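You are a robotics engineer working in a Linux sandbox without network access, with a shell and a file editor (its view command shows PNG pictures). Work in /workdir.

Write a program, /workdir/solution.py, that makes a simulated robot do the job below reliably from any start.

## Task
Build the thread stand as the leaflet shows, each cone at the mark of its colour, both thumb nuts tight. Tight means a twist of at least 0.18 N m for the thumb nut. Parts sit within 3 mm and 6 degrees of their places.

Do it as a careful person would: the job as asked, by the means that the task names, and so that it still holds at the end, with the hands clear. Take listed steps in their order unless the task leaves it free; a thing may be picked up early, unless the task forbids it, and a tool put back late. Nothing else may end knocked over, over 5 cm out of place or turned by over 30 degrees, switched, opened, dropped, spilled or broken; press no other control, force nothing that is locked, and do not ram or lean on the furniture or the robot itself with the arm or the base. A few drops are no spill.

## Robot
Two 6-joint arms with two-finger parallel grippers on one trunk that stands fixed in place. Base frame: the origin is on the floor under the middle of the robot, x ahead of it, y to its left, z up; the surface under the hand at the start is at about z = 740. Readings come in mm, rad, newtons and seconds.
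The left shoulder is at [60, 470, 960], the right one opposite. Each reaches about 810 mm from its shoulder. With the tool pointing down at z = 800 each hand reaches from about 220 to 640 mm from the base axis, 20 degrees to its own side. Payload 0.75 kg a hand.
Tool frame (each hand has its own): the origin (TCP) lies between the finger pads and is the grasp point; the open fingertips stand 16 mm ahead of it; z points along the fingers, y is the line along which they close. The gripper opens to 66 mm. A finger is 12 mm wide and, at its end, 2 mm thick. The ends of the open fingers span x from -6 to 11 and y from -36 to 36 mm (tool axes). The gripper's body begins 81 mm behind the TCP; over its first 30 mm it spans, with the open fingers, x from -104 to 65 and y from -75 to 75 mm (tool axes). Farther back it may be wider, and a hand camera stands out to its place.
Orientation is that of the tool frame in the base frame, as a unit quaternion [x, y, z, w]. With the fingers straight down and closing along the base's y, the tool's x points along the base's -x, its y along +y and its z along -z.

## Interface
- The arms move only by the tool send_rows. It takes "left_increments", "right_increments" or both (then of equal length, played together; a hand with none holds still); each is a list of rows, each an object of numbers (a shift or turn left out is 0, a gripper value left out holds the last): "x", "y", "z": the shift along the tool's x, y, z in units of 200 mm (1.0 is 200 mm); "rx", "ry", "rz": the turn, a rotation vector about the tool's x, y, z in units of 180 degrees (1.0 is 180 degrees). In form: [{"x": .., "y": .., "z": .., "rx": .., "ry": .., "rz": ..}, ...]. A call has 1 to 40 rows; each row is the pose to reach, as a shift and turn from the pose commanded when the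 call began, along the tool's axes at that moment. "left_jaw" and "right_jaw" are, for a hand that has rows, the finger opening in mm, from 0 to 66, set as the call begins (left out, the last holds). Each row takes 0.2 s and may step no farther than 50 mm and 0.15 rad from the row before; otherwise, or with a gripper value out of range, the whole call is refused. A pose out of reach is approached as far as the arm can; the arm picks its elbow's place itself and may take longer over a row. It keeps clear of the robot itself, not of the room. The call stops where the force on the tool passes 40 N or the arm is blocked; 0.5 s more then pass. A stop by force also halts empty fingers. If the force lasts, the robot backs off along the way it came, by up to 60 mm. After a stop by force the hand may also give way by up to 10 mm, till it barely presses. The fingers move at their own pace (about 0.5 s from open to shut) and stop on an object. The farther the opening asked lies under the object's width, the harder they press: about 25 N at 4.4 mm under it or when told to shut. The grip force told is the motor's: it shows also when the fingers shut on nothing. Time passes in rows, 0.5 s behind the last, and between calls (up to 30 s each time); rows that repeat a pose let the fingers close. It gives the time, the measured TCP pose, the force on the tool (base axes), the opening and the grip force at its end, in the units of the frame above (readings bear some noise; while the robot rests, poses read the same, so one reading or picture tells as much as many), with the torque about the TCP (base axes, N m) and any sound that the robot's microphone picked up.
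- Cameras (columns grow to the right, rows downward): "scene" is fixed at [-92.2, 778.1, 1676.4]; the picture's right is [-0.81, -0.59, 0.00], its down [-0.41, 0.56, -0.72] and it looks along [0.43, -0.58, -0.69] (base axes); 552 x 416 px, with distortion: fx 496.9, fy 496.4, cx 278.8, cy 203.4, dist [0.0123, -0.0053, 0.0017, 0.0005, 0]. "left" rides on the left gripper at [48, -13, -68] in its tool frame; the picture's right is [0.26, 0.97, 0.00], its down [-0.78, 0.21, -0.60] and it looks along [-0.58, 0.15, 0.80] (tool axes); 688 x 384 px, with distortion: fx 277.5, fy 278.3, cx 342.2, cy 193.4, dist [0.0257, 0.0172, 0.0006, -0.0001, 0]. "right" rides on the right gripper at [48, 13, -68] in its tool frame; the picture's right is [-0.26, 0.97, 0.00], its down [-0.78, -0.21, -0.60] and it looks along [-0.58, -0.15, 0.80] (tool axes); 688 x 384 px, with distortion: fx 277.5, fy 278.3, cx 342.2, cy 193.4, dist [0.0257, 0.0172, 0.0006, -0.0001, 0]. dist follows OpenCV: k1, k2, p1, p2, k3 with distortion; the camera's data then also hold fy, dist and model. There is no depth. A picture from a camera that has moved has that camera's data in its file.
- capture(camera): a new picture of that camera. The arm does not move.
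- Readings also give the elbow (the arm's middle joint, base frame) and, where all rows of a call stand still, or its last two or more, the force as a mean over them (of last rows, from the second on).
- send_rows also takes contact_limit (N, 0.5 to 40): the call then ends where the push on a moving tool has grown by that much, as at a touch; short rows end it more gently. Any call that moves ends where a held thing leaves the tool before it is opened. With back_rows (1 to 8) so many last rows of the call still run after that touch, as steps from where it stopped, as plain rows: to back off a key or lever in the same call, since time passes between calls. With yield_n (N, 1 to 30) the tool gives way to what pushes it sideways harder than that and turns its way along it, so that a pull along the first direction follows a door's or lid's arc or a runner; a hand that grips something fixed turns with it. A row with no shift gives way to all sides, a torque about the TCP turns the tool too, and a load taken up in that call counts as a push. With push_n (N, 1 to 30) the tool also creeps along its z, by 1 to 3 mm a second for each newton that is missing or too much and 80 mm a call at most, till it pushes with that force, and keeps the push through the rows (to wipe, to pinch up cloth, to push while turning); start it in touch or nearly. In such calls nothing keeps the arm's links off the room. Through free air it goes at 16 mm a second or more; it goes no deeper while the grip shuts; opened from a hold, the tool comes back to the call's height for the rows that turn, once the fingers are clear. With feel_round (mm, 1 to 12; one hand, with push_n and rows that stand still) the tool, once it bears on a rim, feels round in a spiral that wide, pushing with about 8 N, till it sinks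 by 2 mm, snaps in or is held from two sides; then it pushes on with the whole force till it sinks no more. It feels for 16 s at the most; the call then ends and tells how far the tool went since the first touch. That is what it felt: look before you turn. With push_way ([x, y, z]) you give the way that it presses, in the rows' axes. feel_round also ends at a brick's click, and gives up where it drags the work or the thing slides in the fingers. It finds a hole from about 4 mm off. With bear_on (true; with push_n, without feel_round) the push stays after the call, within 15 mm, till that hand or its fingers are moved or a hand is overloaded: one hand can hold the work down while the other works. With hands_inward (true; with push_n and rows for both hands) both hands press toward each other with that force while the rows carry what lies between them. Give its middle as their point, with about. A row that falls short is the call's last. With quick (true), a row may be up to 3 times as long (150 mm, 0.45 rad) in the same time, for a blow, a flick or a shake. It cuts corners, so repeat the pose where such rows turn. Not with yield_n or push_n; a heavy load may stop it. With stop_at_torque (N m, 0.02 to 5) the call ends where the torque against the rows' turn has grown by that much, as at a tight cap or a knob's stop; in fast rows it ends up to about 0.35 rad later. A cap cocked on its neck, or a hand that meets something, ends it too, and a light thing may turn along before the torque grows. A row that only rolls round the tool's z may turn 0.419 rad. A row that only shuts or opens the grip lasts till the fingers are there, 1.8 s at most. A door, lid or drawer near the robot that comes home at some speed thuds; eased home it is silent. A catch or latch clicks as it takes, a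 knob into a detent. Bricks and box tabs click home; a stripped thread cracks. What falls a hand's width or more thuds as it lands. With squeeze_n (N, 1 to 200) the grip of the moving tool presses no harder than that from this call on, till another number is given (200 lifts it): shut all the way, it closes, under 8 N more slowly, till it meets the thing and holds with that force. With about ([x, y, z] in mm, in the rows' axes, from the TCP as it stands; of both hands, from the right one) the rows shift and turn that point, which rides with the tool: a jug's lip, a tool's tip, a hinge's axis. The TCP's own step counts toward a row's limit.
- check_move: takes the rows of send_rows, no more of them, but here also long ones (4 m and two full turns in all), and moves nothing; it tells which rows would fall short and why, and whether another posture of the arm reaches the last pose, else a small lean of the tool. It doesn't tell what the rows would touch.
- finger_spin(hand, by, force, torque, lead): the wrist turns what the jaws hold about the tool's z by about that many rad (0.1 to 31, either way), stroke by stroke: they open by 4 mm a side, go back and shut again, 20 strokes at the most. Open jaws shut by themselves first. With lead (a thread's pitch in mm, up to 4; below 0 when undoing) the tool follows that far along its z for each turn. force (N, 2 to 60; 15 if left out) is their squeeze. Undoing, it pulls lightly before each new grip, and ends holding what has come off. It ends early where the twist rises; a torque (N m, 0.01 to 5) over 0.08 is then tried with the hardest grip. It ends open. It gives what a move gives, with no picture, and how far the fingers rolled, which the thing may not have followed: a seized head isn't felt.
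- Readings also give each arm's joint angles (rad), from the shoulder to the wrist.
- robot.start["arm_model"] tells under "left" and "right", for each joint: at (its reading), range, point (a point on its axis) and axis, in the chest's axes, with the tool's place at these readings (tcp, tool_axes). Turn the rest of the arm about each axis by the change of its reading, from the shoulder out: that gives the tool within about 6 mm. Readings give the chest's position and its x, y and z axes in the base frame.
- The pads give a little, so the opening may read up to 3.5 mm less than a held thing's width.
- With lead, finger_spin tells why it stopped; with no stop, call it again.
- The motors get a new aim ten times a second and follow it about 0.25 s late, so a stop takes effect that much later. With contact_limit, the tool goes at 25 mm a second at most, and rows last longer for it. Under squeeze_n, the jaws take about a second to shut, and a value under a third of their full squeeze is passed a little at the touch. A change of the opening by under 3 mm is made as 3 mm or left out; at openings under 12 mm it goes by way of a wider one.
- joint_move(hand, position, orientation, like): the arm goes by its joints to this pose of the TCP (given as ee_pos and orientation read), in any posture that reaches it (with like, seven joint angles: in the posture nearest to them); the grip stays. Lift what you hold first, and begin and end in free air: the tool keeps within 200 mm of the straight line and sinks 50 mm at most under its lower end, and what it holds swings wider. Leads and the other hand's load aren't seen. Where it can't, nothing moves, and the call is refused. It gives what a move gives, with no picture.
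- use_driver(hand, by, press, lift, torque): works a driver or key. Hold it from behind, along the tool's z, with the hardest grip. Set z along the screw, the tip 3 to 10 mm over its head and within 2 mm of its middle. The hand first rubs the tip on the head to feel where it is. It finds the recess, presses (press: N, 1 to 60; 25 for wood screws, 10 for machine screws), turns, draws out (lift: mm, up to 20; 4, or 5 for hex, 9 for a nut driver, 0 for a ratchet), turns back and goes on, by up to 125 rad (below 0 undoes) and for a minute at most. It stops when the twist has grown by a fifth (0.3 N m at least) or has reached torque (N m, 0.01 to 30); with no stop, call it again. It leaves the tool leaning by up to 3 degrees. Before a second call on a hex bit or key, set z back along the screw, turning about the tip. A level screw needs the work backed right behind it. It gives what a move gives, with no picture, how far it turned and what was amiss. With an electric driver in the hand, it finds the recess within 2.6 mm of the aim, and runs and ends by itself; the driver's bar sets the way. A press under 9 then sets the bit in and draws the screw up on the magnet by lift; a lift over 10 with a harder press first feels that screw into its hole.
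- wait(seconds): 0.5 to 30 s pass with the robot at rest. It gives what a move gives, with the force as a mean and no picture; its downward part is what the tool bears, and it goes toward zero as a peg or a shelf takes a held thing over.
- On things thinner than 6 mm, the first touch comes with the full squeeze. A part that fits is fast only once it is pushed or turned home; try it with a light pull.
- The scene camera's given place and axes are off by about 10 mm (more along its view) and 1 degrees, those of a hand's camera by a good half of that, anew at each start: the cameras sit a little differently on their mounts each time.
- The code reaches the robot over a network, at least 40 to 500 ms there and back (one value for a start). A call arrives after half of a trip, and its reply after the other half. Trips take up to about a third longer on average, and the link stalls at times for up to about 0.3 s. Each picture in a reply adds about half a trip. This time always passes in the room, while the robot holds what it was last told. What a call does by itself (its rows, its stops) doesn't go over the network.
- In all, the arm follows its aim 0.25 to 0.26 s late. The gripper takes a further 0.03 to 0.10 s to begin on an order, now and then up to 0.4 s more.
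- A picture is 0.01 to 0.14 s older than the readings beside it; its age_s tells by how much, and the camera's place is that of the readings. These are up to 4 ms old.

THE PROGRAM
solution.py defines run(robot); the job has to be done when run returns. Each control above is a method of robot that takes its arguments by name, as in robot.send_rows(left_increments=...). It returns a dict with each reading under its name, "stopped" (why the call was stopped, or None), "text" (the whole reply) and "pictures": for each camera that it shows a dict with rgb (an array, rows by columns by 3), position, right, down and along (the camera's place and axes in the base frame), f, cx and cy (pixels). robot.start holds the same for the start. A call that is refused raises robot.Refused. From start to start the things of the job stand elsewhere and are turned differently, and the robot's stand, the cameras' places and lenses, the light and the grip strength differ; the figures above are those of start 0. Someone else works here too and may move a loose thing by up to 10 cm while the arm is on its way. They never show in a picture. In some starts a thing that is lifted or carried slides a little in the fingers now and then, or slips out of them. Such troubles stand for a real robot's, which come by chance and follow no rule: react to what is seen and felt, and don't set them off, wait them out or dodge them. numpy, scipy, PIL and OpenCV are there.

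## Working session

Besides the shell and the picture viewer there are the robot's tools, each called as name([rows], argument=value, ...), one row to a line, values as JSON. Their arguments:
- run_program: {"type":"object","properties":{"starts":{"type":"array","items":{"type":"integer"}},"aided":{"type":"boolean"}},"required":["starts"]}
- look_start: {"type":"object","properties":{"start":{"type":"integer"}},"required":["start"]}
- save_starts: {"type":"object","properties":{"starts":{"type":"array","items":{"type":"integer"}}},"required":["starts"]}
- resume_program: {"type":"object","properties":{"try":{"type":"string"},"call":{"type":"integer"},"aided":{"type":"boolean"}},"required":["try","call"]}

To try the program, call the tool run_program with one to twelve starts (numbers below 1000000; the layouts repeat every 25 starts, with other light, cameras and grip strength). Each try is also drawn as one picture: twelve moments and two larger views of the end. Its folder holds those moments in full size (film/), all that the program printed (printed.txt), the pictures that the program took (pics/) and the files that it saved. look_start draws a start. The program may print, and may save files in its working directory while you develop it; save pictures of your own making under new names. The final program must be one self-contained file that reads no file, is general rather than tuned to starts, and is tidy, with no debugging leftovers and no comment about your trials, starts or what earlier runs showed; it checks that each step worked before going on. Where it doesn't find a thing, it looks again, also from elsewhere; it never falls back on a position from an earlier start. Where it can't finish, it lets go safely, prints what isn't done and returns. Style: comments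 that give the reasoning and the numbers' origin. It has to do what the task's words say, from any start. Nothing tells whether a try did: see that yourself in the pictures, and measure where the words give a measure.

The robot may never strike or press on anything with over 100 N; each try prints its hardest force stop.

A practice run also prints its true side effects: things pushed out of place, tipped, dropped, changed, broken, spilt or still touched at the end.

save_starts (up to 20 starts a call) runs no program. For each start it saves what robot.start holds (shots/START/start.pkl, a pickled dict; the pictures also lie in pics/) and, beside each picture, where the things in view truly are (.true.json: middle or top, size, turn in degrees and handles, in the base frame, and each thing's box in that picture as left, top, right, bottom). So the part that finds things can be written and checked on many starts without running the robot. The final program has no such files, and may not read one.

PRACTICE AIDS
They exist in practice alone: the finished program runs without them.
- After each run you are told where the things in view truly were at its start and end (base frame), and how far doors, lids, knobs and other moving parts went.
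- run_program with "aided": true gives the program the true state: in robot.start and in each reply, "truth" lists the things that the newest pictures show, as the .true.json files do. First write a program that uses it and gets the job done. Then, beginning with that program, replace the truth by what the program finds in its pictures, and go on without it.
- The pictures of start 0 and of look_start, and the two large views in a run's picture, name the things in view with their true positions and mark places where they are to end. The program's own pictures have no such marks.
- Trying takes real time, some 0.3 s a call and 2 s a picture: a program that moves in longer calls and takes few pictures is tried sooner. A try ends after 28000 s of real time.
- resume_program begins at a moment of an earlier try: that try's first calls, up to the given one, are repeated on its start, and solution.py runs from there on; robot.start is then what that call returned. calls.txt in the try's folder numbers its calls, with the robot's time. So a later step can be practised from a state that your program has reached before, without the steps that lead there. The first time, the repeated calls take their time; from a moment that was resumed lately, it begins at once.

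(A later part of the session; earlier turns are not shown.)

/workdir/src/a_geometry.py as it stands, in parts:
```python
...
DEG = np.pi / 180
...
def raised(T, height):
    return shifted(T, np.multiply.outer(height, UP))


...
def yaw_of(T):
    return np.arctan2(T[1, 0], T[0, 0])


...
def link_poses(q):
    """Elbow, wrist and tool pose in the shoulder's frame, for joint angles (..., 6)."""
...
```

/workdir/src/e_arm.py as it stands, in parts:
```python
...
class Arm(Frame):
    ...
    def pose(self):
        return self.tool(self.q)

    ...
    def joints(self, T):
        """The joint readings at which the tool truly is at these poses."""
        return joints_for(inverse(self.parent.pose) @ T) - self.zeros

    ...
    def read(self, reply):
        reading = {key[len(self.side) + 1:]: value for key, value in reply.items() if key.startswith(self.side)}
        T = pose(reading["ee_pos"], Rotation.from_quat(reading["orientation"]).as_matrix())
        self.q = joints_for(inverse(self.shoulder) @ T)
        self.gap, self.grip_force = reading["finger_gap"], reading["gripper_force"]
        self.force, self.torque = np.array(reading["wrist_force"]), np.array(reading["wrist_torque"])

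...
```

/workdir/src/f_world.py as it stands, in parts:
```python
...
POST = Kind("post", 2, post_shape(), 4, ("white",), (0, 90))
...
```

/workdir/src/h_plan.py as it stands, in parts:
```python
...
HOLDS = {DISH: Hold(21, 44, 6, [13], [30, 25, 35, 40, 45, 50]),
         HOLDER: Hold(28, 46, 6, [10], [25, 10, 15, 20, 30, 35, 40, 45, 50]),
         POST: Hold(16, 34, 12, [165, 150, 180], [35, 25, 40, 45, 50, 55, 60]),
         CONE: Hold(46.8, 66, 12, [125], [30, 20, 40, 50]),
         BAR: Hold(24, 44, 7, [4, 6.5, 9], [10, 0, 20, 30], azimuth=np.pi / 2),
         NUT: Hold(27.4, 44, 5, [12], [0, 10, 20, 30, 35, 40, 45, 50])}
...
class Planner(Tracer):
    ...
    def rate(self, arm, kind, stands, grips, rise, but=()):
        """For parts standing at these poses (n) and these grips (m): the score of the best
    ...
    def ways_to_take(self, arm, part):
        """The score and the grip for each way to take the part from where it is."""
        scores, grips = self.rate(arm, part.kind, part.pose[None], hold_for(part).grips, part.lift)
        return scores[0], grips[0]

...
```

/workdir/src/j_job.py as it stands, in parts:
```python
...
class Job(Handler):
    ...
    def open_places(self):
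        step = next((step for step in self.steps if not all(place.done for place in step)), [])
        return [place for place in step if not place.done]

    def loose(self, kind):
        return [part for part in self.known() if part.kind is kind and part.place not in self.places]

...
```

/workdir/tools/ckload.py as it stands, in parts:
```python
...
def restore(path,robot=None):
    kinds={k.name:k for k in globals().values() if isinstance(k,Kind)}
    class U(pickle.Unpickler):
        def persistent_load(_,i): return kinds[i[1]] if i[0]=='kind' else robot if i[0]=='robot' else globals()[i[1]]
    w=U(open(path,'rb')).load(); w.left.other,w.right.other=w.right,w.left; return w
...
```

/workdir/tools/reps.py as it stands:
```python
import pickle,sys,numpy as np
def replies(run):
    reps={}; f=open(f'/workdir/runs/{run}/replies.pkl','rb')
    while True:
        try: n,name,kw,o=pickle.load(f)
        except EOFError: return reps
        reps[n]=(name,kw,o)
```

View /workdir/v/a.png

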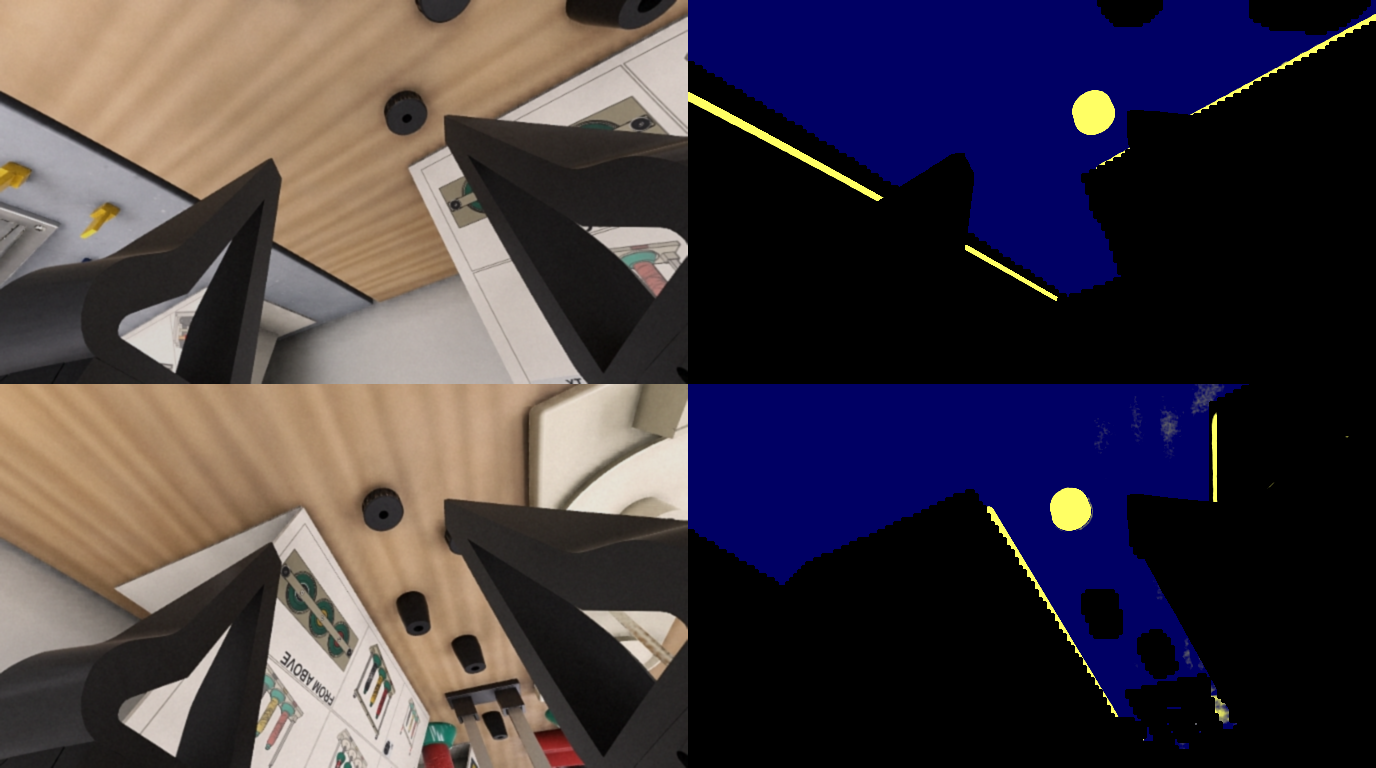

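```bash
cd /workdir; sed -n 385,470p runs/022_start10/log.txt | cut -c1-230; echo; sed -n 405,442p runs/022_start26/log.txt | cut -c1-230
```

```text
  #311 t755 l travel [543. 249. 957.] miss [-0.13 -0.8  -0.53] cpu 0.1 dur 2.8
  #312 t755 l look cpu 0.3: foot[77/25]
   #313 t758 l glide z190.7 miss [-0.07 -0.64  0.56] rot [-0.15 -0.04 -0.2 ] F [1.2 0.5 1.1] g33.9 lag [ 2  4  2  8  1 -7] 
  #314 t758 l look cpu 0.4: foot[76/22]
   #315 t760 l glide z181.2 miss [-0.08 -0.93 -0.27] rot [-0.19 -0.04 -0.24] F [0.7 0.1 0.8] g33.9 lag [ 1  3  4  7 -3 -9] 
   #316 t761 l glide z177.7 miss [-1.11 -1.18  0.47] rot [0.02 0.04 0.01] F [0.9 0.4 1.6] g33.9 lag [  0   0   4   9  -2 -10] 
   #317 t763 l jaw (0,) -> 15.7 f19.9 F [0.4 0.6 3.7]
   #318 t765 l glide z47.6 miss [-0.64  2.19 -2.88] rot [ 0.33  0.4  -0.12] F [ 0.2 -0.2 -3.3] g15.7 lag [-1 52  9 11  0  1] 
  #319 t765 l look cpu 0.9: foot[84/21] post*[85/10][ 0.   0.5 -0. ][ 0.2 -0.   0. ] leafl[92/5][-3.6 -1.7  0. ][-0.  -0.  -0.4]
== checkpoint 319
#319 t765 PUT the right post at [ 422. -128.  756.]
  #320 t773 l travel [ 422. -129.  971.] miss [  1.06   0.91 -21.07] cpu 0.3 dur 7.4
  #321 t773 l look cpu 0.7: post*[86/10][0.  0.5 0. ][ 0.2 -0.  -0. ]
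  #322 t778 r travel [ 278. -219.  961.] miss [-0.91 -0.15 -1.91] cpu 0.1 dur 5.3
   #323 t780 r jaw (66.0,) -> 65.9 f0.1 F [ 0.7 -0.3  1.2]
  #324 t780 r look cpu 1.8: foot[78/56] post[88/26][ 1.   4.9 -1.9][-0.2 -0.4 -0. ] leafl[92/6][0.3 0.9 0. ][-0.  -0.  -0.1]
   #325 t783 l glide z47.9 miss [-1.38 -0.79 -2.47] rot [0.26 0.16 0.15] F [ 0.9 -1.  -0.4] g15.7 lag [  1  35 -23  10  21  -7] 
      trim asked [2.3 0.  0.  0.  1.9 0. ] got [ 4.8 -1.3 25.6 -4.6 -4.   8.4]
      trim asked [ -1.7  -9.6 -10.8   0.    0.    0. ] got [  0.3   7.5 -71.1   5.5  33.9 -14.5]
      trim asked [-1.7 12.8  0.   0.  -5.7  0. ] got [ -0.5  -5.   63.4  -6.2 -46.3  27.6]
      trim asked [ -3.4 -26.1  24.3   0.    0.    0. ] got [ -1.6  11.  -21.4  12.8  32.1 -18.9]
      trim asked [ -4.6 -15.3   0.    0.  -11.3   0. ] got [ -8.2  -3.1  -8.   -0.7   4.8 -13.8]
      trim asked [  6.4   0.  -26.6   0.    0.    0. ] got [  5.    0.3 -86.2   1.9   2.1  -5.4]
      trim asked [ 2.3 36.5  0.   0.  22.9  0. ] got [  5.5   5.3  66.2 -19.    9.6  18.9]
      trim asked [  2.6   9.4 -22.    0.    0.    0. ] got [ 0.6 14.5 -6.9 -0.7  4.5  1.3]
   #334 t795 TAP beside [-3.65  2.08] ended [-0.82 -0.61 -1.35] F [-2.6  1.7  3.6]
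  #335 t795 r look cpu 1.8: foot[78/55] post[86/28][-2.4  3.   2.3][ 0.6  0.8 -0.1]
  #336 t795 l look cpu 1.3: post*[88/10][-0.4 -8.9  0.5][-1.5  0.1  0.3]
   FAILED [-3.65  2.08 -3.96 -6.36]
#336 t795 SETBACK the left arm cannot go straight to [ 423. -134.  957.]
== checkpoint 336
#336 t795 PUT the right post at [ 422. -128.  756.]
  #337 t803 r travel [ 250. -400. 1040.] miss [0.66 0.21 1.02] cpu 0.1 dur 7.6
#337 t803 SETBACK the post cannot be set down as it is held
== checkpoint 337
#337 t803 PUT the rack at [536. 210. 748.]
  #338 t811 l travel [539. 209. 963.] miss [-1.03 -0.08 -2.18] cpu 0.4 dur 8.3
  #339 t811 l look cpu 1.2: post*[88/10][13.3 -0.6  1. ][-0.3 -4.3 -0.1]
  #340 t819 r travel [482.  55. 965.] miss [-0.09 -0.37  1.  ] cpu 0.4 dur 8.3
  #341 t819 r look cpu 1.1: foot[88/12] post[69/25][2.3 0.5 0.2][ 0.1 -0.5 -0.6] leafl[96/5][-0.3 -0.7  0. ][0.  0.  0.2]
   #342 t823 l glide z41.0 miss [-3.64  0.08 -4.94] rot [-0.07  0.58 -0.26] F [-3.8  1.4 -2. ] g15.7 lag [ -5   8  15   3   1 -11] 
      trim asked [ 4.9 -8.   0.   0.  -6.2  0. ] got [ 10.8  -3.   -3.2  -7.8 -15.7  16.6]
      trim asked [-3.8 -7.6  8.7  0.   0.   0. ] got [-2.5 -5.   8.6  1.8  1.4 -1.8]
      trim asked [-1.8  0.   0.   0.  -0.8  0. ] got [-2.3 -0.5  0.3 -4.6 -4.5  2.2]
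      trim asked [2.8 0.  2.2 0.  0.  0. ] got [ 4.6 -0.4  2.3 -4.  -1.6  2.8]
   #347 t830 TAP beside [ 0.24 -0.01] ended [ -3.37   1.3  -10.19] F [ 0.1 -0.8 -0.3]
  #348 t830 r look cpu 1.0: foot[85/12]
  #349 t830 l look cpu 0.8: post*[86/10][ 0.1 -0.2  0. ][-0.1 -0.  -0.1]
   #350 t834 l glide z12.0 miss [-1.98 -1.23 -0.84] rot [ 0.29  0.37 -0.06] F [ 0.8 -0.6  0.2] g15.7 lag [  4   6  -3 -19  12  16] 
   #351 t835 l glide z6.5 miss [-0.72 -2.24  0.59] rot [0.4  0.08 0.13] F [ 0.7 -0.8  5.8] g15.7 lag [  3   4  -4 -15  10  16] 
  #352 t835 r look cpu 1.0: foot[83/12]
  #353 t835 l look cpu 0.7: cone[74/14][-1.8  0.  -0. ][0. 0. 0.] post*[87/10][-0.   0.2 -0. ][ 0.1 -0.   0. ]
   #354 t839 l jaw (34,) -> 33.6 f0.0 F [ 0.8 -0.7  0.4]
   #355 t842 l glide z218.3 miss [-0.55 -1.48 -1.  ] rot [ 0.09 -0.02  0.04] F [ 3.3 -1.7 -0.3] g33.6 lag [  0  40  -1   7  -2 -11] 
  #356 t842 l look cpu 0.2: cone[91/36][ 2.4 -0.2  0. ][-0. -0.  0.]
== checkpoint 356
  plan cpu 0.1 post belief [534. 210. 866.] tilt 1 truth [541.0, 212.0, 866.0] tilt 0 -> the right post [ 422. -128.  756.] tilt 0
#356 t842 PICK post at [536. 210. 747.] by left lean 50 score 6.6
  #357 t848 r travel [ 250. -400. 1040.] miss [-0.61 -0.12 -0.56] cpu 0.5 dur 7.0
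  #358 t856 l travel [ 560.  318. 1011.] miss [-0.73 -0.17 -0.38] cpu 0.3 dur 7.4
  #359 t856 l look cpu 0.3: foot[79/24]
  #360 t859 l travel [543. 251. 953.] miss [ 0.72 -0.66 -0.79] cpu 0.1 dur 2.8
  #361 t859 l look cpu 0.3: foot[77/24]
   #362 t861 l glide z189.4 miss [ 0.06  0.4  -0.21] rot [-0.37 -0.03 -0.13] F [0.5 0.2 0.9] g33.6 lag [ 3  2  8  7 -3 -3] 
  #363 t861 l look cpu 0.3: foot[71/25]
   #364 t864 l glide z180.7 miss [ 0.24  0.21 -0.89] rot [-0.05  0.02 -0.11] F [ 1.1 -0.1  0.6] g33.6 lag [ 3  5  4  9  0 -5] 
   #365 t865 l glide z177.4 miss [ 0.07 -0.48 -0.08] rot [-0.05  0.02 -0.12] F [ 0.5 -0.1  1.1] g33.6 lag [ 2  5  2  9  1 -8] 
   #366 t866 l jaw (0,) -> 15.7 f20.0 F [-0.3  0.6  2.1]
   #367 t869 l glide z47.4 miss [-1.63  0.88 -2.99] rot [ 0.27  0.14 -0.01] F [-0.6 -0.5 -3.1] g15.7 lag [ 1 49 20  9 -7  4] 
  #368 t869 l look cpu 1.0: foot[82/19] post*[80/10][-0.1 -1.2 -0.2][-0.4  0.  -0. ]
== checkpoint 368
#368 t869 PUT the right post at [ 422. -129.  757.]
  #369 t876 l travel [ 422. -128.  971.] miss [ 0.12  0.02 -2.12] cpu 0.2 dur 6.6
  #370 t876 l look cpu 0.6: post*[85/10]
  #371 t880 r travel [ 291. -244.  962.] miss [-1.1  -0.91 -4.4 ] cpu 0.1 dur 4.4
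  #372 t880 r look cpu 0.9: foot[78/32] post[79/26][-0.   1.9 -0.1][0.5 0.  0. ] leafl[89/6][ 0.  -0.9  0. ][ 0.  -0.   0.1]
   #373 t883 l glide z48.0 miss [-1.28  1.88 -2.9 ] rot [ 0.17  0.2  -0.34] F [ 6.  -6.2 -1.1] g15.7 lag [-1 53 15  4  3 -2] 
      trim asked [-1.   0.   0.   0.  -6.2  0. ] got [-0.  -0.  -0.2 -3.  -7.7 10.5]
      trim asked [-1.5 -6.3  6.1  0.   0.   0. ] got [-2.2 -8.2 16.3  1.8 -2.8 -1. ]
      trim asked [-1.   0.   0.   0.  -5.7  0. ] got [-1.9 -0.3 -3.   2.  -7.6 -5.5]
   #377 t889 TAP beside [-0.   -0.73] ended [ -0.8    1.34 -10.31] F [-3.9  4.9 -1.2]
  #378 t889 r look cpu 0.9: foot[80/28]
  #379 t889 l look cpu 0.1: post*[91/10]
   #380 t892 l glide z20.5 miss [ 0.86 -0.12 -1.81] rot [-0.03 -0.03  0.06] F [ 0.4 -1.9 -0.9] g15.7 lag [-2 13  7  5  2  0] 
   #381 t893 l glide z15.0 miss [ 0.21 -0.63  0.34] rot [-0.03 -0.12 -0.13] F [ 2.8 -1.3  3.5] g15.7 lag [ 3 11  4  6  5 -6] 
  #382 t893 r look cpu 0.9: foot[80/28]

  #340 t742 r travel [302. -65. 783.] miss [ 0.67  0.44 -0.25] cpu 0.2 dur 6.9
  #341 t742 r look cpu 0.8: foot[82/11] thumb*[77/19]
   #342 t745 r glide z4.0 miss [0.6  0.97 0.8 ] rot [ 0.06 -0.24 -0.32] F [0.  0.9 0.5] g26.0 lag [-2  6 -4 -5  6 -6] 
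   #343 t747 r glide z-1.5 miss [0.76 0.99 1.71] rot [-0.06 -0.54 -0.06] F [ 0.1  1.5 10.3] g26.0 lag [ 3  1  2 -4 -1 -2] 
  #344 t747 r look cpu 0.9: foot[74/10] thumb*[80/19]
   #345 t751 r jaw (44,) -> 44.0 f0.0 F [ 0.3  0.8 -0.3]
   #346 t754 r glide z75.8 miss [ 0.56 -0.36  0.6 ] rot [-0.08 -0.24 -0.23] F [ 0.5 -0.5 -1.4] g44.0 lag [ -5  43  17   2 -10  -4] 
  #347 t754 r look cpu 0.3: foot[75/17][-0.2 -0.1  0. ][ 0. -0. -0.]
== checkpoint 347
  plan cpu 17.0 post belief [544. 305. 866.] tilt 0 truth [550.0, 303.0, 866.0] tilt 0 -> the right post [442. -82. 756.] tilt 0
#347 t754 PICK post at [544. 304. 748.] by left lean 35 score 9.8
  #348 t777 r travel [ 250. -400. 1040.] miss [ 0.53 -0.5   0.  ] cpu 0.2 dur 23.0
   #349 t778 l jaw (34,) -> 33.8 f0.2 F [ 0.  -0.5 -1.1]
  #350 t783 l travel [ 462.  305. 1036.] miss [ 0.48 -1.44 -1.05] cpu 0.2 dur 4.4
  #351 t783 l look cpu 0.1:
  #352 t786 l travel [513. 305. 963.] miss [ 0.45  0.13 -0.47] cpu 0.1 dur 3.2
  #353 t786 l look cpu 0.1:
   #354 t789 l glide z192.6 miss [0.22 0.5  0.89] rot [-0.01  0.01  0.04] F [-2.9  1.7  0.1] g33.8 lag [-2  1 12 -7 11  9] 
  #355 t789 l look cpu 0.1:
   #356 t791 l glide z181.7 miss [ 0.73 -0.62  0.56] rot [ 0.09 -0.01  0.02] F [-3.6  1.3  0.5] g33.8 lag [ -3   3   9 -10  11  12] 
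   #357 t793 l glide z177.6 miss [ 0.88 -0.63 -0.01] rot [-0.03 -0.02  0.05] F [-2.6  0.5  0.5] g33.8 lag [-4  6  9 -8 12 10] 
   #358 t794 l jaw (0,) -> 15.4 f32.8 F [-2.5  0.8  0.5]
   #359 t797 l glide z47.4 miss [-2.11 -1.2  -3.15] rot [ 0.44  0.53 -0.05] F [ 0.2 -0.2 -4.2] g15.4 lag [  1  48  16 -14  -6  10] 
  #360 t797 l look cpu 1.4: post*[82/8][-1.4  0.3 -0.2][0.2 0.9 0.1]
== checkpoint 360
#360 t797 PUT the right post at [442. -82. 756.]
  #361 t807 l travel [443. -83. 971.] miss [-0.37 -1.03 -3.18] cpu 0.4 dur 9.4
  #362 t807 l look cpu 0.6: post*[89/8][-0.1 -0.6 -0. ][-0.2  0.   0.1]
  #363 t812 r travel [ 308. -187.  950.] miss [ 0.35 -0.38 -0.94] cpu 0.1 dur 5.0
   #364 t813 r jaw (66.0,) -> 66.0 f0.1 F [ 0.  -1.8  0.5]
  #365 t813 r look cpu 2.1: foot[81/43] post[90/24][-2.   5.8 -1.5][-1.1  0.5 -0.2]
#365 t813 SETBACK the left arm cannot go straight to [442. -91. 959.]
== checkpoint 365
#365 t813 PUT the right post at [443. -82. 756.]
  #366 t820 r travel [ 250. -400. 1040.] miss [0.1  0.06 0.36] cpu 0.1 dur 6.3
#366 t820 SETBACK the post cannot be set down as it is held
== checkpoint 366
#366 t820 PUT the rack at [546. 304. 748.]
```

```bash
cd /workdir; cat > /tmp/t2.py <<'E'
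exec(open('/workdir/tools/ckload.py').read())
for run,ck in (('022_start26',347),('022_start10',356),('022_start17',309)):
    w=restore(f'/workdir/runs/{run}/ck/{ck:04d}.pkl'); w.setbacks=0
    place=w.open_places()[0]; arm=w.left; h=HOLDS[POST]
    print(run,place.name,place.pose[:3,3].round(),yaw_of(place.pose)/DEG,'rack yaw',yaw_of(w.rack.pose)/DEG)
    for part in w.loose(POST):
        picks,g=w.ways_to_take(arm,part)
        there,g2=w.rate(arm,POST,place.pose[None],h.grips,place.rise,[part])
        print(part.pose[:3,3].round())
        for k in range(21):
            if there[0,k]>-np.inf:
                T=place.pose@g2[0,k]; q=arm.joints(np.array([T,raised(T,35)])); r=np.linalg.norm(link_poses(q+arm.zeros)[1],axis=1)
                print('  h',[165,150,180][k//7],'lean',[35, 25, 40, 45, 50, 55, 60][k%7],'pick %.1f put %.1f cost %.1f'%(picks[k],there[0,k],h.costs[k]),'q',q[1].round(2),'margin',(605.4-r).round(),'pickq',arm.joints(part.pose@g[k]).round(2))
E
OMP_NUM_THREADS=1 python3 /tmp/t2.py
```

```text
022_start26 the right post [442. -82. 756.] -0.20951662833031487 rack yaw 0.4327010181947792
[544. 304. 748.]
  h 165 lean 35 pick 9.7 put 10.6 cost 0.0 q [-0.86  0.99  0.41 -0.41  1.24  0.69] margin [12.  3.] pickq [-0.43  0.29  1.8   0.48  0.49 -0.82]
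  h 165 lean 40 pick 8.6 put 12.5 cost 0.5 q [-0.84  0.88  0.66 -0.51  1.06  0.8 ] margin [24. 16.] pickq [-0.44  0.27  1.87  0.69  0.4  -1.03]
  h 165 lean 45 pick 8.5 put 12.2 cost 1.0 q [-0.83  0.82  0.81 -0.62  0.93  0.92] margin [36. 29.] pickq [-0.05  0.56  1.44 -0.84  1.2   1.8 ]
  h 165 lean 50 pick 8.2 put 11.9 cost 1.5 q [-0.81  0.78  0.93 -0.76  0.84  1.05] margin [47. 40.] pickq [-0.03  0.57  1.45 -0.93  1.22  1.87]
  h 165 lean 55 pick 5.7 put 11.5 cost 2.0 q [-0.8   0.75  1.02 -0.92  0.77  1.2 ] margin [57. 51.] pickq [-0.49  0.26  2.04  1.75  0.35 -2.1 ]
  h 165 lean 60 pick 6.1 put 11.1 cost 2.5 q [-0.79  0.74  1.1  -1.09  0.73  1.37] margin [66. 61.] pickq [-0.5   0.28  2.09  2.03  0.43 -2.38]
  h 150 lean 35 pick 9.6 put 11.8 cost 0.6 q [-0.86  0.96  0.5  -0.42  1.17  0.73] margin [15.  7.] pickq [-0.43  0.31  1.82  0.52  0.45 -0.87]
  h 150 lean 40 pick 8.0 put 12.5 cost 1.1 q [-0.84  0.88  0.71 -0.52  1.01  0.83] margin [27. 20.] pickq [-0.44  0.3   1.89  0.75  0.36 -1.11]
  h 150 lean 45 pick 6.6 put 12.2 cost 1.6 q [-0.83  0.82  0.85 -0.64  0.9   0.95] margin [39. 32.] pickq [-0.46  0.29  1.95  1.1   0.31 -1.45]
  h 150 lean 50 pick 5.7 put 11.8 cost 2.1 q [-0.81  0.79  0.96 -0.79  0.81  1.09] margin [50. 44.] pickq [-0.47  0.29  2.    1.5   0.31 -1.86]
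  h 150 lean 55 pick 5.5 put 11.4 cost 2.6 q [-0.8   0.77  1.05 -0.95  0.75  1.24] margin [59. 54.] pickq [-0.49  0.3   2.05  1.85  0.36 -2.22]
  h 150 lean 60 pick 6.0 put 11.2 cost 3.1 q [-1.22  1.03  0.59  1.03  1.19 -1.49] margin [16. 12.] pickq [-0.5   0.31  2.1   2.1   0.45 -2.47]
  h 180 lean 40 pick 9.1 put 12.6 cost 1.1 q [-0.84  0.88  0.6  -0.49  1.11  0.77] margin [21. 12.] pickq [-0.44  0.24  1.85  0.63  0.43 -0.97]
  h 180 lean 45 pick 8.5 put 12.3 cost 1.6 q [-0.83  0.81  0.77 -0.61  0.97  0.88] margin [33. 25.] pickq [-0.05  0.54  1.42 -0.83  1.23  1.77]
  h 180 lean 50 pick 8.3 put 12.0 cost 2.1 q [-0.81  0.77  0.9  -0.74  0.87  1.01] margin [45. 37.] pickq [-0.03  0.55  1.44 -0.92  1.25  1.84]
  h 180 lean 55 pick 8.2 put 11.6 cost 2.6 q [-0.8   0.74  0.99 -0.89  0.8   1.16] margin [55. 48.] pickq [-0.01  0.57  1.45 -1.01  1.27  1.9 ]
  h 180 lean 60 pick 7.2 put 11.2 cost 3.1 q [-0.79  0.72  1.08 -1.06  0.75  1.32] margin [64. 58.] pickq [ 0.01  0.6   1.46 -1.09  1.31  1.96]
[604. 304. 747.]
  h 165 lean 35 pick 5.3 put 10.6 cost 0.0 q [-0.86  0.99  0.41 -0.41  1.24  0.69] margin [12.  3.] pickq [-0.1   0.76  1.   -0.62  1.32  1.55]
  h 165 lean 40 pick 7.0 put 12.5 cost 0.5 q [-0.84  0.88  0.66 -0.51  1.06  0.8 ] margin [24. 16.] pickq [-0.07  0.76  1.02 -0.71  1.32  1.61]
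  h 165 lean 45 pick 2.4 put 12.2 cost 1.0 q [-0.83  0.82  0.81 -0.62  0.93  0.92] margin [36. 29.] pickq [-0.05  0.77  1.05 -0.8   1.32  1.67]
  h 165 lean 50 pick -inf put 11.9 cost 1.5 q [-0.81  0.78  0.93 -0.76  0.84  1.05] margin [47. 40.] pickq [-0.41  0.4   1.76  1.12  0.29 -1.41]
  h 165 lean 55 pick -inf put 11.5 cost 2.0 q [-0.8   0.75  1.02 -0.92  0.77  1.2 ] margin [57. 51.] pickq [-0.42  0.4   1.81  1.55  0.29 -1.85]
  h 165 lean 60 pick -inf put 11.1 cost 2.5 q [-0.79  0.74  1.1  -1.09  0.73  1.37] margin [66. 61.] pickq [-0.43  0.41  1.86  1.93  0.34 -2.22]
  h 150 lean 35 pick 3.5 put 11.8 cost 0.6 q [-0.86  0.96  0.5  -0.42  1.17  0.73] margin [15.  7.] pickq [-0.1   0.77  1.02 -0.63  1.29  1.58]
  h 150 lean 40 pick -inf put 12.5 cost 1.1 q [-0.84  0.88  0.71 -0.52  1.01  0.83] margin [27. 20.] pickq [-0.39  0.45  1.63  0.56  0.41 -0.86]
  h 150 lean 45 pick -inf put 12.2 cost 1.6 q [-0.83  0.82  0.85 -0.64  0.9   0.95] margin [39. 32.] pickq [-0.4   0.43  1.71  0.84  0.32 -1.14]
  h 150 lean 50 pick -inf put 11.8 cost 2.1 q [-0.81  0.79  0.96 -0.79  0.81  1.09] margin [50. 44.] pickq [-0.41  0.43  1.77  1.23  0.28 -1.53]
  h 150 lean 55 pick -inf put 11.4 cost 2.6 q [-0.8   0.77  1.05 -0.95  0.75  1.24] margin [59. 54.] pickq [-0.42  0.43  1.82  1.67  0.29 -1.97]
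  h 150 lean 60 pick -inf put 11.2 cost 3.1 q [-1.22  1.03  0.59  1.03  1.19 -1.49] margin [16. 12.] pickq [-0.43  0.44  1.87  2.02  0.36 -2.32]
  h 180 lean 40 pick 8.8 put 12.6 cost 1.1 q [-0.84  0.88  0.6  -0.49  1.11  0.77] margin [21. 12.] pickq [-0.07  0.75  1.   -0.71  1.35  1.58]
  h 180 lean 45 pick 8.6 put 12.3 cost 1.6 q [-0.83  0.81  0.77 -0.61  0.97  0.88] margin [33. 25.] pickq [-0.05  0.76  1.02 -0.8   1.35  1.64]
  h 180 lean 50 pick 8.4 put 12.0 cost 2.1 q [-0.81  0.77  0.9  -0.74  0.87  1.01] margin [45. 37.] pickq [-0.03  0.77  1.05 -0.89  1.36  1.7 ]
  h 180 lean 55 pick -inf put 11.6 cost 2.6 q [-0.8   0.74  0.99 -0.89  0.8   1.16] margin [55. 48.] pickq [-0.42  0.37  1.8   1.43  0.29 -1.72]
  h 180 lean 60 pick -inf put 11.2 cost 3.1 q [-0.79  0.72  1.08 -1.06  0.75  1.32] margin [64. 58.] pickq [-0.43  0.38  1.85  1.83  0.33 -2.12]
022_start10 the right post [ 422. -128.  756.] -1.7972232571663205 rack yaw -13.688686226763686
[536. 210. 747.]
  h 165 lean 45 pick 8.1 put 10.6 cost 1.0 q [-0.9   1.01  0.43 -0.52  1.06  0.81] margin [11.  4.] pickq [-0.24  0.68  1.21 -0.79  1.3   1.82]
  h 165 lean 50 pick 8.2 put 12.1 cost 1.5 q [-0.89  0.92  0.66 -0.65  0.91  0.95] margin [22. 16.] pickq [-0.22  0.7   1.22 -0.88  1.32  1.88]
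  h 165 lean 55 pick 8.0 put 11.7 cost 2.0 q [-0.87  0.87  0.8  -0.81  0.8   1.1 ] margin [33. 27.] pickq [-0.2   0.72  1.23 -0.96  1.35  1.93]
  h 165 lean 60 pick 7.9 put 11.3 cost 2.5 q [-0.86  0.84  0.9  -0.98  0.73  1.27] margin [42. 36.] pickq [-0.18  0.74  1.24 -1.04  1.38  1.98]
  h 150 lean 45 pick 7.9 put 11.6 cost 1.6 q [-0.9   1.    0.51 -0.54  1.01  0.85] margin [14.  7.] pickq [-0.24  0.7   1.23 -0.8   1.27  1.85]
  h 150 lean 50 pick 7.8 put 12.0 cost 2.1 q [-0.89  0.92  0.7  -0.68  0.87  0.99] margin [25. 19.] pickq [-0.22  0.72  1.24 -0.88  1.3   1.9 ]
  h 150 lean 55 pick 7.6 put 11.6 cost 2.6 q [-0.87  0.88  0.83 -0.83  0.77  1.14] margin [35. 29.] pickq [-0.2   0.74  1.24 -0.97  1.33  1.96]
  h 150 lean 60 pick 7.6 put 11.2 cost 3.1 q [-0.86  0.86  0.93 -1.01  0.71  1.32] margin [43. 39.] pickq [-0.18  0.77  1.25 -1.04  1.36  2.01]
  h 180 lean 50 pick 8.2 put 12.1 cost 2.1 q [-0.89  0.92  0.61 -0.63  0.95  0.91] margin [20. 12.] pickq [-0.22  0.68  1.2  -0.87  1.34  1.85]
  h 180 lean 55 pick 8.0 put 11.8 cost 2.6 q [-0.87  0.86  0.76 -0.78  0.83  1.06] margin [30. 23.] pickq [-0.2   0.7   1.22 -0.95  1.37  1.9 ]
  h 180 lean 60 pick 8.0 put 11.4 cost 3.1 q [-0.86  0.83  0.87 -0.94  0.75  1.22] margin [40. 34.] pickq [-0.18  0.72  1.23 -1.04  1.39  1.95]
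[592. 196. 748.]
  h 165 lean 45 pick 7.1 put 10.6 cost 1.0 q [-0.9   1.01  0.43 -0.52  1.06  0.81] margin [11.  4.] pickq [-0.24  0.97  0.66 -0.77  1.48  1.63]
  h 165 lean 50 pick 7.7 put 12.1 cost 1.5 q [-0.89  0.92  0.66 -0.65  0.91  0.95] margin [22. 16.] pickq [-0.22  0.98  0.69 -0.86  1.48  1.67]
  h 165 lean 55 pick 5.1 put 11.7 cost 2.0 q [-0.87  0.87  0.8  -0.81  0.8   1.1 ] margin [33. 27.] pickq [-0.2   0.99  0.71 -0.94  1.49  1.71]
  h 165 lean 60 pick -inf put 11.3 cost 2.5 q [-0.86  0.84  0.9  -0.98  0.73  1.27] margin [42. 36.] pickq [-0.57  0.47  1.75  1.93  0.25 -2.09]
  h 150 lean 45 pick 8.0 put 11.6 cost 1.6 q [-0.9   1.    0.51 -0.54  1.01  0.85] margin [14.  7.] pickq [-0.24  0.98  0.7  -0.77  1.45  1.66]
  h 150 lean 50 pick 2.6 put 12.0 cost 2.1 q [-0.89  0.92  0.7  -0.68  0.87  0.99] margin [25. 19.] pickq [-0.22  0.99  0.72 -0.86  1.46  1.7 ]
  h 150 lean 55 pick -inf put 11.6 cost 2.6 q [-0.87  0.88  0.83 -0.83  0.77  1.14] margin [35. 29.] pickq [-0.57  0.49  1.71  1.57  0.21 -1.73]
  h 150 lean 60 pick -inf put 11.2 cost 3.1 q [-0.86  0.86  0.93 -1.01  0.71  1.32] margin [43. 39.] pickq [-0.57  0.5   1.76  2.04  0.26 -2.21]
  h 180 lean 50 pick 6.7 put 12.1 cost 2.1 q [-0.89  0.92  0.61 -0.63  0.95  0.91] margin [20. 12.] pickq [-0.22  0.97  0.65 -0.86  1.51  1.64]
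  h 180 lean 55 pick 7.5 put 11.8 cost 2.6 q [-0.87  0.86  0.76 -0.78  0.83  1.06] margin [30. 23.] pickq [-0.2   0.98  0.68 -0.94  1.51  1.68]
  h 180 lean 60 pick 7.9 put 11.4 cost 3.1 q [-0.86  0.83  0.87 -0.94  0.75  1.22] margin [40. 34.] pickq [-0.18  1.    0.7  -1.03  1.52  1.72]
022_start17 the right post [ 426. -130.  756.] 0.10818815466456229 rack yaw -5.623165855647227
[540. 255. 748.]
  h 165 lean 45 pick 7.3 put 10.9 cost 1.0 q [-0.91  1.01  0.45 -0.51  1.05  0.79] margin [12.  5.] pickq [-0.54  0.3   1.87  0.94  0.34 -1.2 ]
  h 165 lean 50 pick 6.1 put 12.1 cost 1.5 q [-0.89  0.92  0.67 -0.64  0.89  0.93] margin [24. 17.] pickq [-0.55  0.3   1.93  1.34  0.31 -1.59]
  h 165 lean 55 pick 5.6 put 11.7 cost 2.0 q [-0.88  0.87  0.81 -0.8   0.78  1.08] margin [34. 28.] pickq [-0.56  0.3   1.98  1.74  0.33 -2.  ]
  h 165 lean 60 pick 5.9 put 11.3 cost 2.5 q [-0.87  0.85  0.91 -0.98  0.71  1.26] margin [43. 38.] pickq [-0.57  0.32  2.03  2.04  0.41 -2.3 ]
  h 150 lean 45 pick 6.8 put 11.7 cost 1.6 q [-0.91  1.    0.52 -0.53  0.99  0.83] margin [14.  8.] pickq [-0.54  0.33  1.88  1.04  0.31 -1.3 ]
  h 150 lean 50 pick 5.7 put 12.0 cost 2.1 q [-0.89  0.93  0.71 -0.67  0.85  0.96] margin [26. 20.] pickq [-0.55  0.33  1.94  1.46  0.3  -1.73]
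  h 150 lean 55 pick 5.4 put 11.6 cost 2.6 q [-0.88  0.89  0.84 -0.83  0.76  1.12] margin [36. 31.] pickq [-0.56  0.34  1.99  1.85  0.34 -2.12]
  h 150 lean 60 pick 5.8 put 11.2 cost 3.1 q [-0.87  0.86  0.93 -1.01  0.69  1.3 ] margin [45. 41.] pickq [-0.57  0.35  2.04  2.12  0.43 -2.39]
  h 180 lean 45 pick 8.5 put 9.5 cost 1.6 q [-0.91  1.05  0.32 -0.49  1.12  0.74] margin [9. 1.] pickq [-0.15  0.6   1.31 -0.81  1.28  1.8 ]
  h 180 lean 50 pick 8.3 put 12.2 cost 2.1 q [-0.89  0.92  0.62 -0.62  0.93  0.89] margin [21. 13.] pickq [-0.13  0.62  1.33 -0.9   1.29  1.87]
  h 180 lean 55 pick 5.8 put 11.8 cost 2.6 q [-0.88  0.87  0.77 -0.77  0.81  1.04] margin [32. 25.] pickq [-0.56  0.27  1.97  1.62  0.33 -1.87]
  h 180 lean 60 pick 5.9 put 11.3 cost 3.1 q [-0.87  0.83  0.88 -0.94  0.73  1.21] margin [41. 35.] pickq [-0.57  0.28  2.02  1.95  0.39 -2.2 ]
[600. 249. 747.]
  h 165 lean 45 pick 8.6 put 10.9 cost 1.0 q [-0.91  1.01  0.45 -0.51  1.05  0.79] margin [12.  5.] pickq [-0.15  0.86  0.89 -0.79  1.39  1.68]
  h 165 lean 50 pick 8.5 put 12.1 cost 1.5 q [-0.89  0.92  0.67 -0.64  0.89  0.93] margin [24. 17.] pickq [-0.13  0.87  0.91 -0.88  1.4   1.74]
  h 165 lean 55 pick 7.2 put 11.7 cost 2.0 q [-0.88  0.87  0.81 -0.8   0.78  1.08] margin [34. 28.] pickq [-0.11  0.89  0.93 -0.96  1.41  1.79]
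  h 165 lean 60 pick 5.7 put 11.3 cost 2.5 q [-0.87  0.85  0.91 -0.98  0.71  1.26] margin [43. 38.] pickq [-0.09  0.91  0.94 -1.05  1.43  1.83]
  h 150 lean 45 pick 7.9 put 11.7 cost 1.6 q [-0.91  1.    0.52 -0.53  0.99  0.83] margin [14.  8.] pickq [-0.15  0.87  0.91 -0.79  1.37  1.71]
  h 150 lean 50 pick 5.9 put 12.0 cost 2.1 q [-0.89  0.93  0.71 -0.67  0.85  0.96] margin [26. 20.] pickq [-0.13  0.89  0.93 -0.88  1.38  1.76]
  h 150 lean 55 pick 4.9 put 11.6 cost 2.6 q [-0.88  0.89  0.84 -0.83  0.76  1.12] margin [36. 31.] pickq [-0.11  0.9   0.94 -0.97  1.39  1.82]
  h 150 lean 60 pick -inf put 11.2 cost 3.1 q [-0.87  0.86  0.93 -1.01  0.69  1.3 ] margin [45. 41.] pickq [-0.51  0.48  1.8   2.01  0.34 -2.22]
  h 180 lean 45 pick 8.7 put 9.5 cost 1.6 q [-0.91  1.05  0.32 -0.49  1.12  0.74] margin [9. 1.] pickq [-0.15  0.85  0.86 -0.78  1.42  1.66]
  h 180 lean 50 pick 8.5 put 12.2 cost 2.1 q [-0.89  0.92  0.62 -0.62  0.93  0.89] margin [21. 13.] pickq [-0.13  0.86  0.88 -0.87  1.42  1.71]
  h 180 lean 55 pick 8.3 put 11.8 cost 2.6 q [-0.88  0.87  0.77 -0.77  0.81  1.04] margin [32. 25.] pickq [-0.11  0.87  0.91 -0.96  1.43  1.76]
  h 180 lean 60 pick 8.3 put 11.3 cost 3.1 q [-0.87  0.83  0.88 -0.94  0.73  1.21] margin [41. 35.] pickq [-0.09  0.89  0.92 -1.05  1.44  1.8 ]
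```

```bash
cd /workdir; grep -h -E "^   #[0-9]+ (send_rows|joint_move|capture):" runs/02*_start*/log.txt runs/01[5-9]_start*/log.txt | cut -c1-420 | head -12; grep -n "#341" runs/022_start15/log.txt | head -3; awk '/#338 /,/#347 /' runs/022_start15/log.txt | cut -c1-250 | head -30
```

```text
   #752 send_rows: stopped in row 3 (left hand): the held thing left the tool; the commanded pose is now the measured one ['stopped in row 3 (left hand): the held thing left the tool; the commanded pose is now the measured one']
   #774 send_rows: stopped in row 4 (left hand): the held thing left the tool; the commanded pose is now the measured one ['stopped in row 4 (left hand): the held thing left the tool; the commanded pose is now the measured one']
   #794 send_rows: stopped in row 4 (left hand): the held thing left the tool; the commanded pose is now the measured one ['stopped in row 4 (left hand): the held thing left the tool; the commanded pose is now the measured one']
   #816 send_rows: stopped in row 4 (left hand): the held thing left the tool; the commanded pose is now the measured one ['stopped in row 4 (left hand): the held thing left the tool; the commanded pose is now the measured one']
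   #837 send_rows: stopped in row 1 (left hand): the held thing left the tool; the commanded pose is now the measured one ['stopped in row 1 (left hand): the held thing left the tool; the commanded pose is now the measured one']
   #857 send_rows: stopped in row 4 (left hand): the held thing left the tool; the commanded pose is now the measured one ['stopped in row 4 (left hand): the held thing left the tool; the commanded pose is now the measured one']
   #874 send_rows: stopped in row 4 (left hand): the held thing left the tool; the commanded pose is now the measured one ['stopped in row 4 (left hand): the held thing left the tool; the commanded pose is now the measured one']
   #896 send_rows: stopped in row 4 (left hand): the held thing left the tool; the commanded pose is now the measured one ['stopped in row 4 (left hand): the held thing left the tool; the commanded pose is now the measured one']
   #918 send_rows: stopped in row 3 (left hand): the held thing left the tool; the commanded pose is now the measured one ['stopped in row 3 (left hand): the held thing left the tool; the commanded pose is now the measured one']
   #940 send_rows: stopped in row 1 (left hand): the held thing left the tool; the commanded pose is now the measured one ['stopped in row 1 (left hand): the held thing left the tool; the commanded pose is now the measured one']
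   #683 send_rows: stopped in row 4 (left hand): the held thing left the tool; the commanded pose is now the measured one ['stopped in row 4 (left hand): the held thing left the tool; the commanded pose is now the measured one']
   #696 send_rows: stopped in row 4 (left hand): the held thing left the tool; the commanded pose is now the measured one ['stopped in row 4 (left hand): the held thing left the tool; the commanded pose is now the measured one']
406:   #341 send_rows: None ["left hand out of reach, approached as far as the arm can: row 20 (row 20: the arm would meet the robot's body; short by 9.0 mm and 0.017 rad)"]
407:  #341 t640 l travel [ 103.  371. 1025.] miss [  6.43 -17.52  -2.86] cpu 0.2 dur 5.5
   #338 t627 l glide z232.0 miss [ 0.07  0.13 -0.18] rot [0.13 0.09 0.07] F [ 0.9  0.1 -2.1] g34.3 lag [ 6 27 16 -2 -3  5] 
  #339 t627 l look cpu 0.2: post[73/16][-0.  -0.  -1.1][ 0.1 -0.2 -0.1]
== checkpoint 339
  #340 t634 r travel [ 250. -400. 1040.] miss [ 0.01 -0.67  0.38] cpu 0.6 dur 7.3
   #341 send_rows: None ["left hand out of reach, approached as far as the arm can: row 20 (row 20: the arm would meet the robot's body; short by 9.0 mm and 0.017 rad)"]
  #341 t640 l travel [ 103.  371. 1025.] miss [  6.43 -17.52  -2.86] cpu 0.2 dur 5.5
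   #342 t641 l jaw (66.0,) -> 65.9 f0.1 F [ 0.4 -2.9 -0.3]
  #343 t641 l look cpu 0.5: foot[80/39][ 0.  -0.3  0. ][ 0. -0. -0.]
#343 t641 SEATED the left post True off [-0.28 -0.08 -1.12] tilt 0.1
== checkpoint 343
   COLOURS marks [array([93.55, 32.58, 24.13], dtype=float32), array([108.71,  78.5 ,  12.21], dtype=float32), array([23.6 , 17.79, 14.55], dtype=float32)] cones [array([38.47, 36.25, 38.02], dtype=float32), array([145.68, 113.36,  22.14], dtype=floa
  plan cpu 0.1 cone belief [407. 454. 827.] tilt 0 truth [409.0, 456.0, 824.0] tilt 0 -> the right cone [398.  56. 759.] tilt 0
#343 t641 PICK cone at [407. 454. 740.] by left lean 20 score 10.7
  #344 t647 l travel [ 360.  454. 1006.] miss [  4.16 -11.43  -4.68] cpu 0.4 dur 6.7
  #345 t647 l look cpu 0.2:
  #346 t650 l travel [390. 454. 922.] miss [  1.19 -10.2   -5.61] cpu 0.1 dur 2.6
  #347 t650 l look cpu 0.2: foot[100/5]
```

```bash
cd /workdir; cat tools/reps.py; cat > /tmp/t3.py <<'E'
import re,glob,numpy as np
rows=[]
for f in glob.glob('/workdir/runs/022_start*/log.txt'):
    for l in open(f):
        m=re.search(r'#(\d+) t\d+ (\w) travel \[(.*?)\] miss \[(.*?)\]',l)
        if m: rows.append((np.linalg.norm([float(x) for x in m[4].split()]),f.split('/')[-2],m[1],m[2],m[3],m[4]))
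rows.sort(reverse=True); print(len(rows))
for r in rows[:16]: print(r)
P=np.array([[float(x) for x in r[4].split()] for r in rows]); print(np.percentile(P[:,0],[0,0.2,1,5,10]))
E
python3 /tmp/t3.py
```

```text
import pickle,sys,numpy as np
def replies(run):
    reps={}; f=open(f'/workdir/runs/{run}/replies.pkl','rb')
    while True:
        try: n,name,kw,o=pickle.load(f)
        except EOFError: return reps
        reps[n]=(name,kw,o)
1270
(np.float64(44.479825764047234), '022_start15', '375', 'l', ' 398.   57. 1004.', '-15.82  39.27 -13.64')
(np.float64(21.116263874085302), '022_start10', '320', 'l', ' 422. -129.  971.', '  1.06   0.91 -21.07')
(np.float64(18.880542894736898), '022_start15', '341', 'l', ' 103.  371. 1025.', '  6.43 -17.52  -2.86')
(np.float64(15.346612003957095), '022_start15', '358', 'l', ' 399.   56. 1004.', ' 10.1  -11.49   1.22')
(np.float64(13.61135187995667), '022_start15', '381', 'l', '559. 263. 996.', ' 4.22  7.66 10.43')
(np.float64(13.032762562097108), '022_start15', '344', 'l', ' 360.  454. 1006.', '  4.16 -11.43  -4.68')
(np.float64(11.701632364760055), '022_start15', '346', 'l', '390. 454. 922.', '  1.19 -10.2   -5.61')
(np.float64(9.765556819761995), '022_start15', '388', 'l', '596. 417. 969.', '-1.63  5.86  7.64')
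(np.float64(8.132656392593995), '022_start15', '384', 'l', '495. 198. 958.', '-3.78 -2.34  6.81')
(np.float64(6.557995120461741), '022_start15', '386', 'l', '286. 287. 969.', '-5.83 -2.9   0.78')
(np.float64(5.301065930546422), '022_start26', '369', 'r', '442. 147. 878.', '1.27 1.22 5.  ')
(np.float64(5.259239488747398), '022_start15', '390', 'l', '480. 239. 958.', '-3.36 -2.6   3.1 ')
(np.float64(5.000289991590488), '022_start26', '402', 'l', '443. -83. 971.', '-0.68  0.37 -4.94')
(np.float64(4.842096653310423), '022_start16', '499', 'l', ' 427.   77. 1027.', ' 3.21  0.63 -3.57')
(np.float64(4.777384221517043), '022_start15', '398', 'l', '602. 195. 989.', '-0.67 -0.31  4.72')
(np.float64(4.770052410613535), '022_start19', '307', 'r', ' 564. -132.  818.', '1.35 2.03 4.1 ')
[ 61.    154.538 191.76  250.    250.   ]
```

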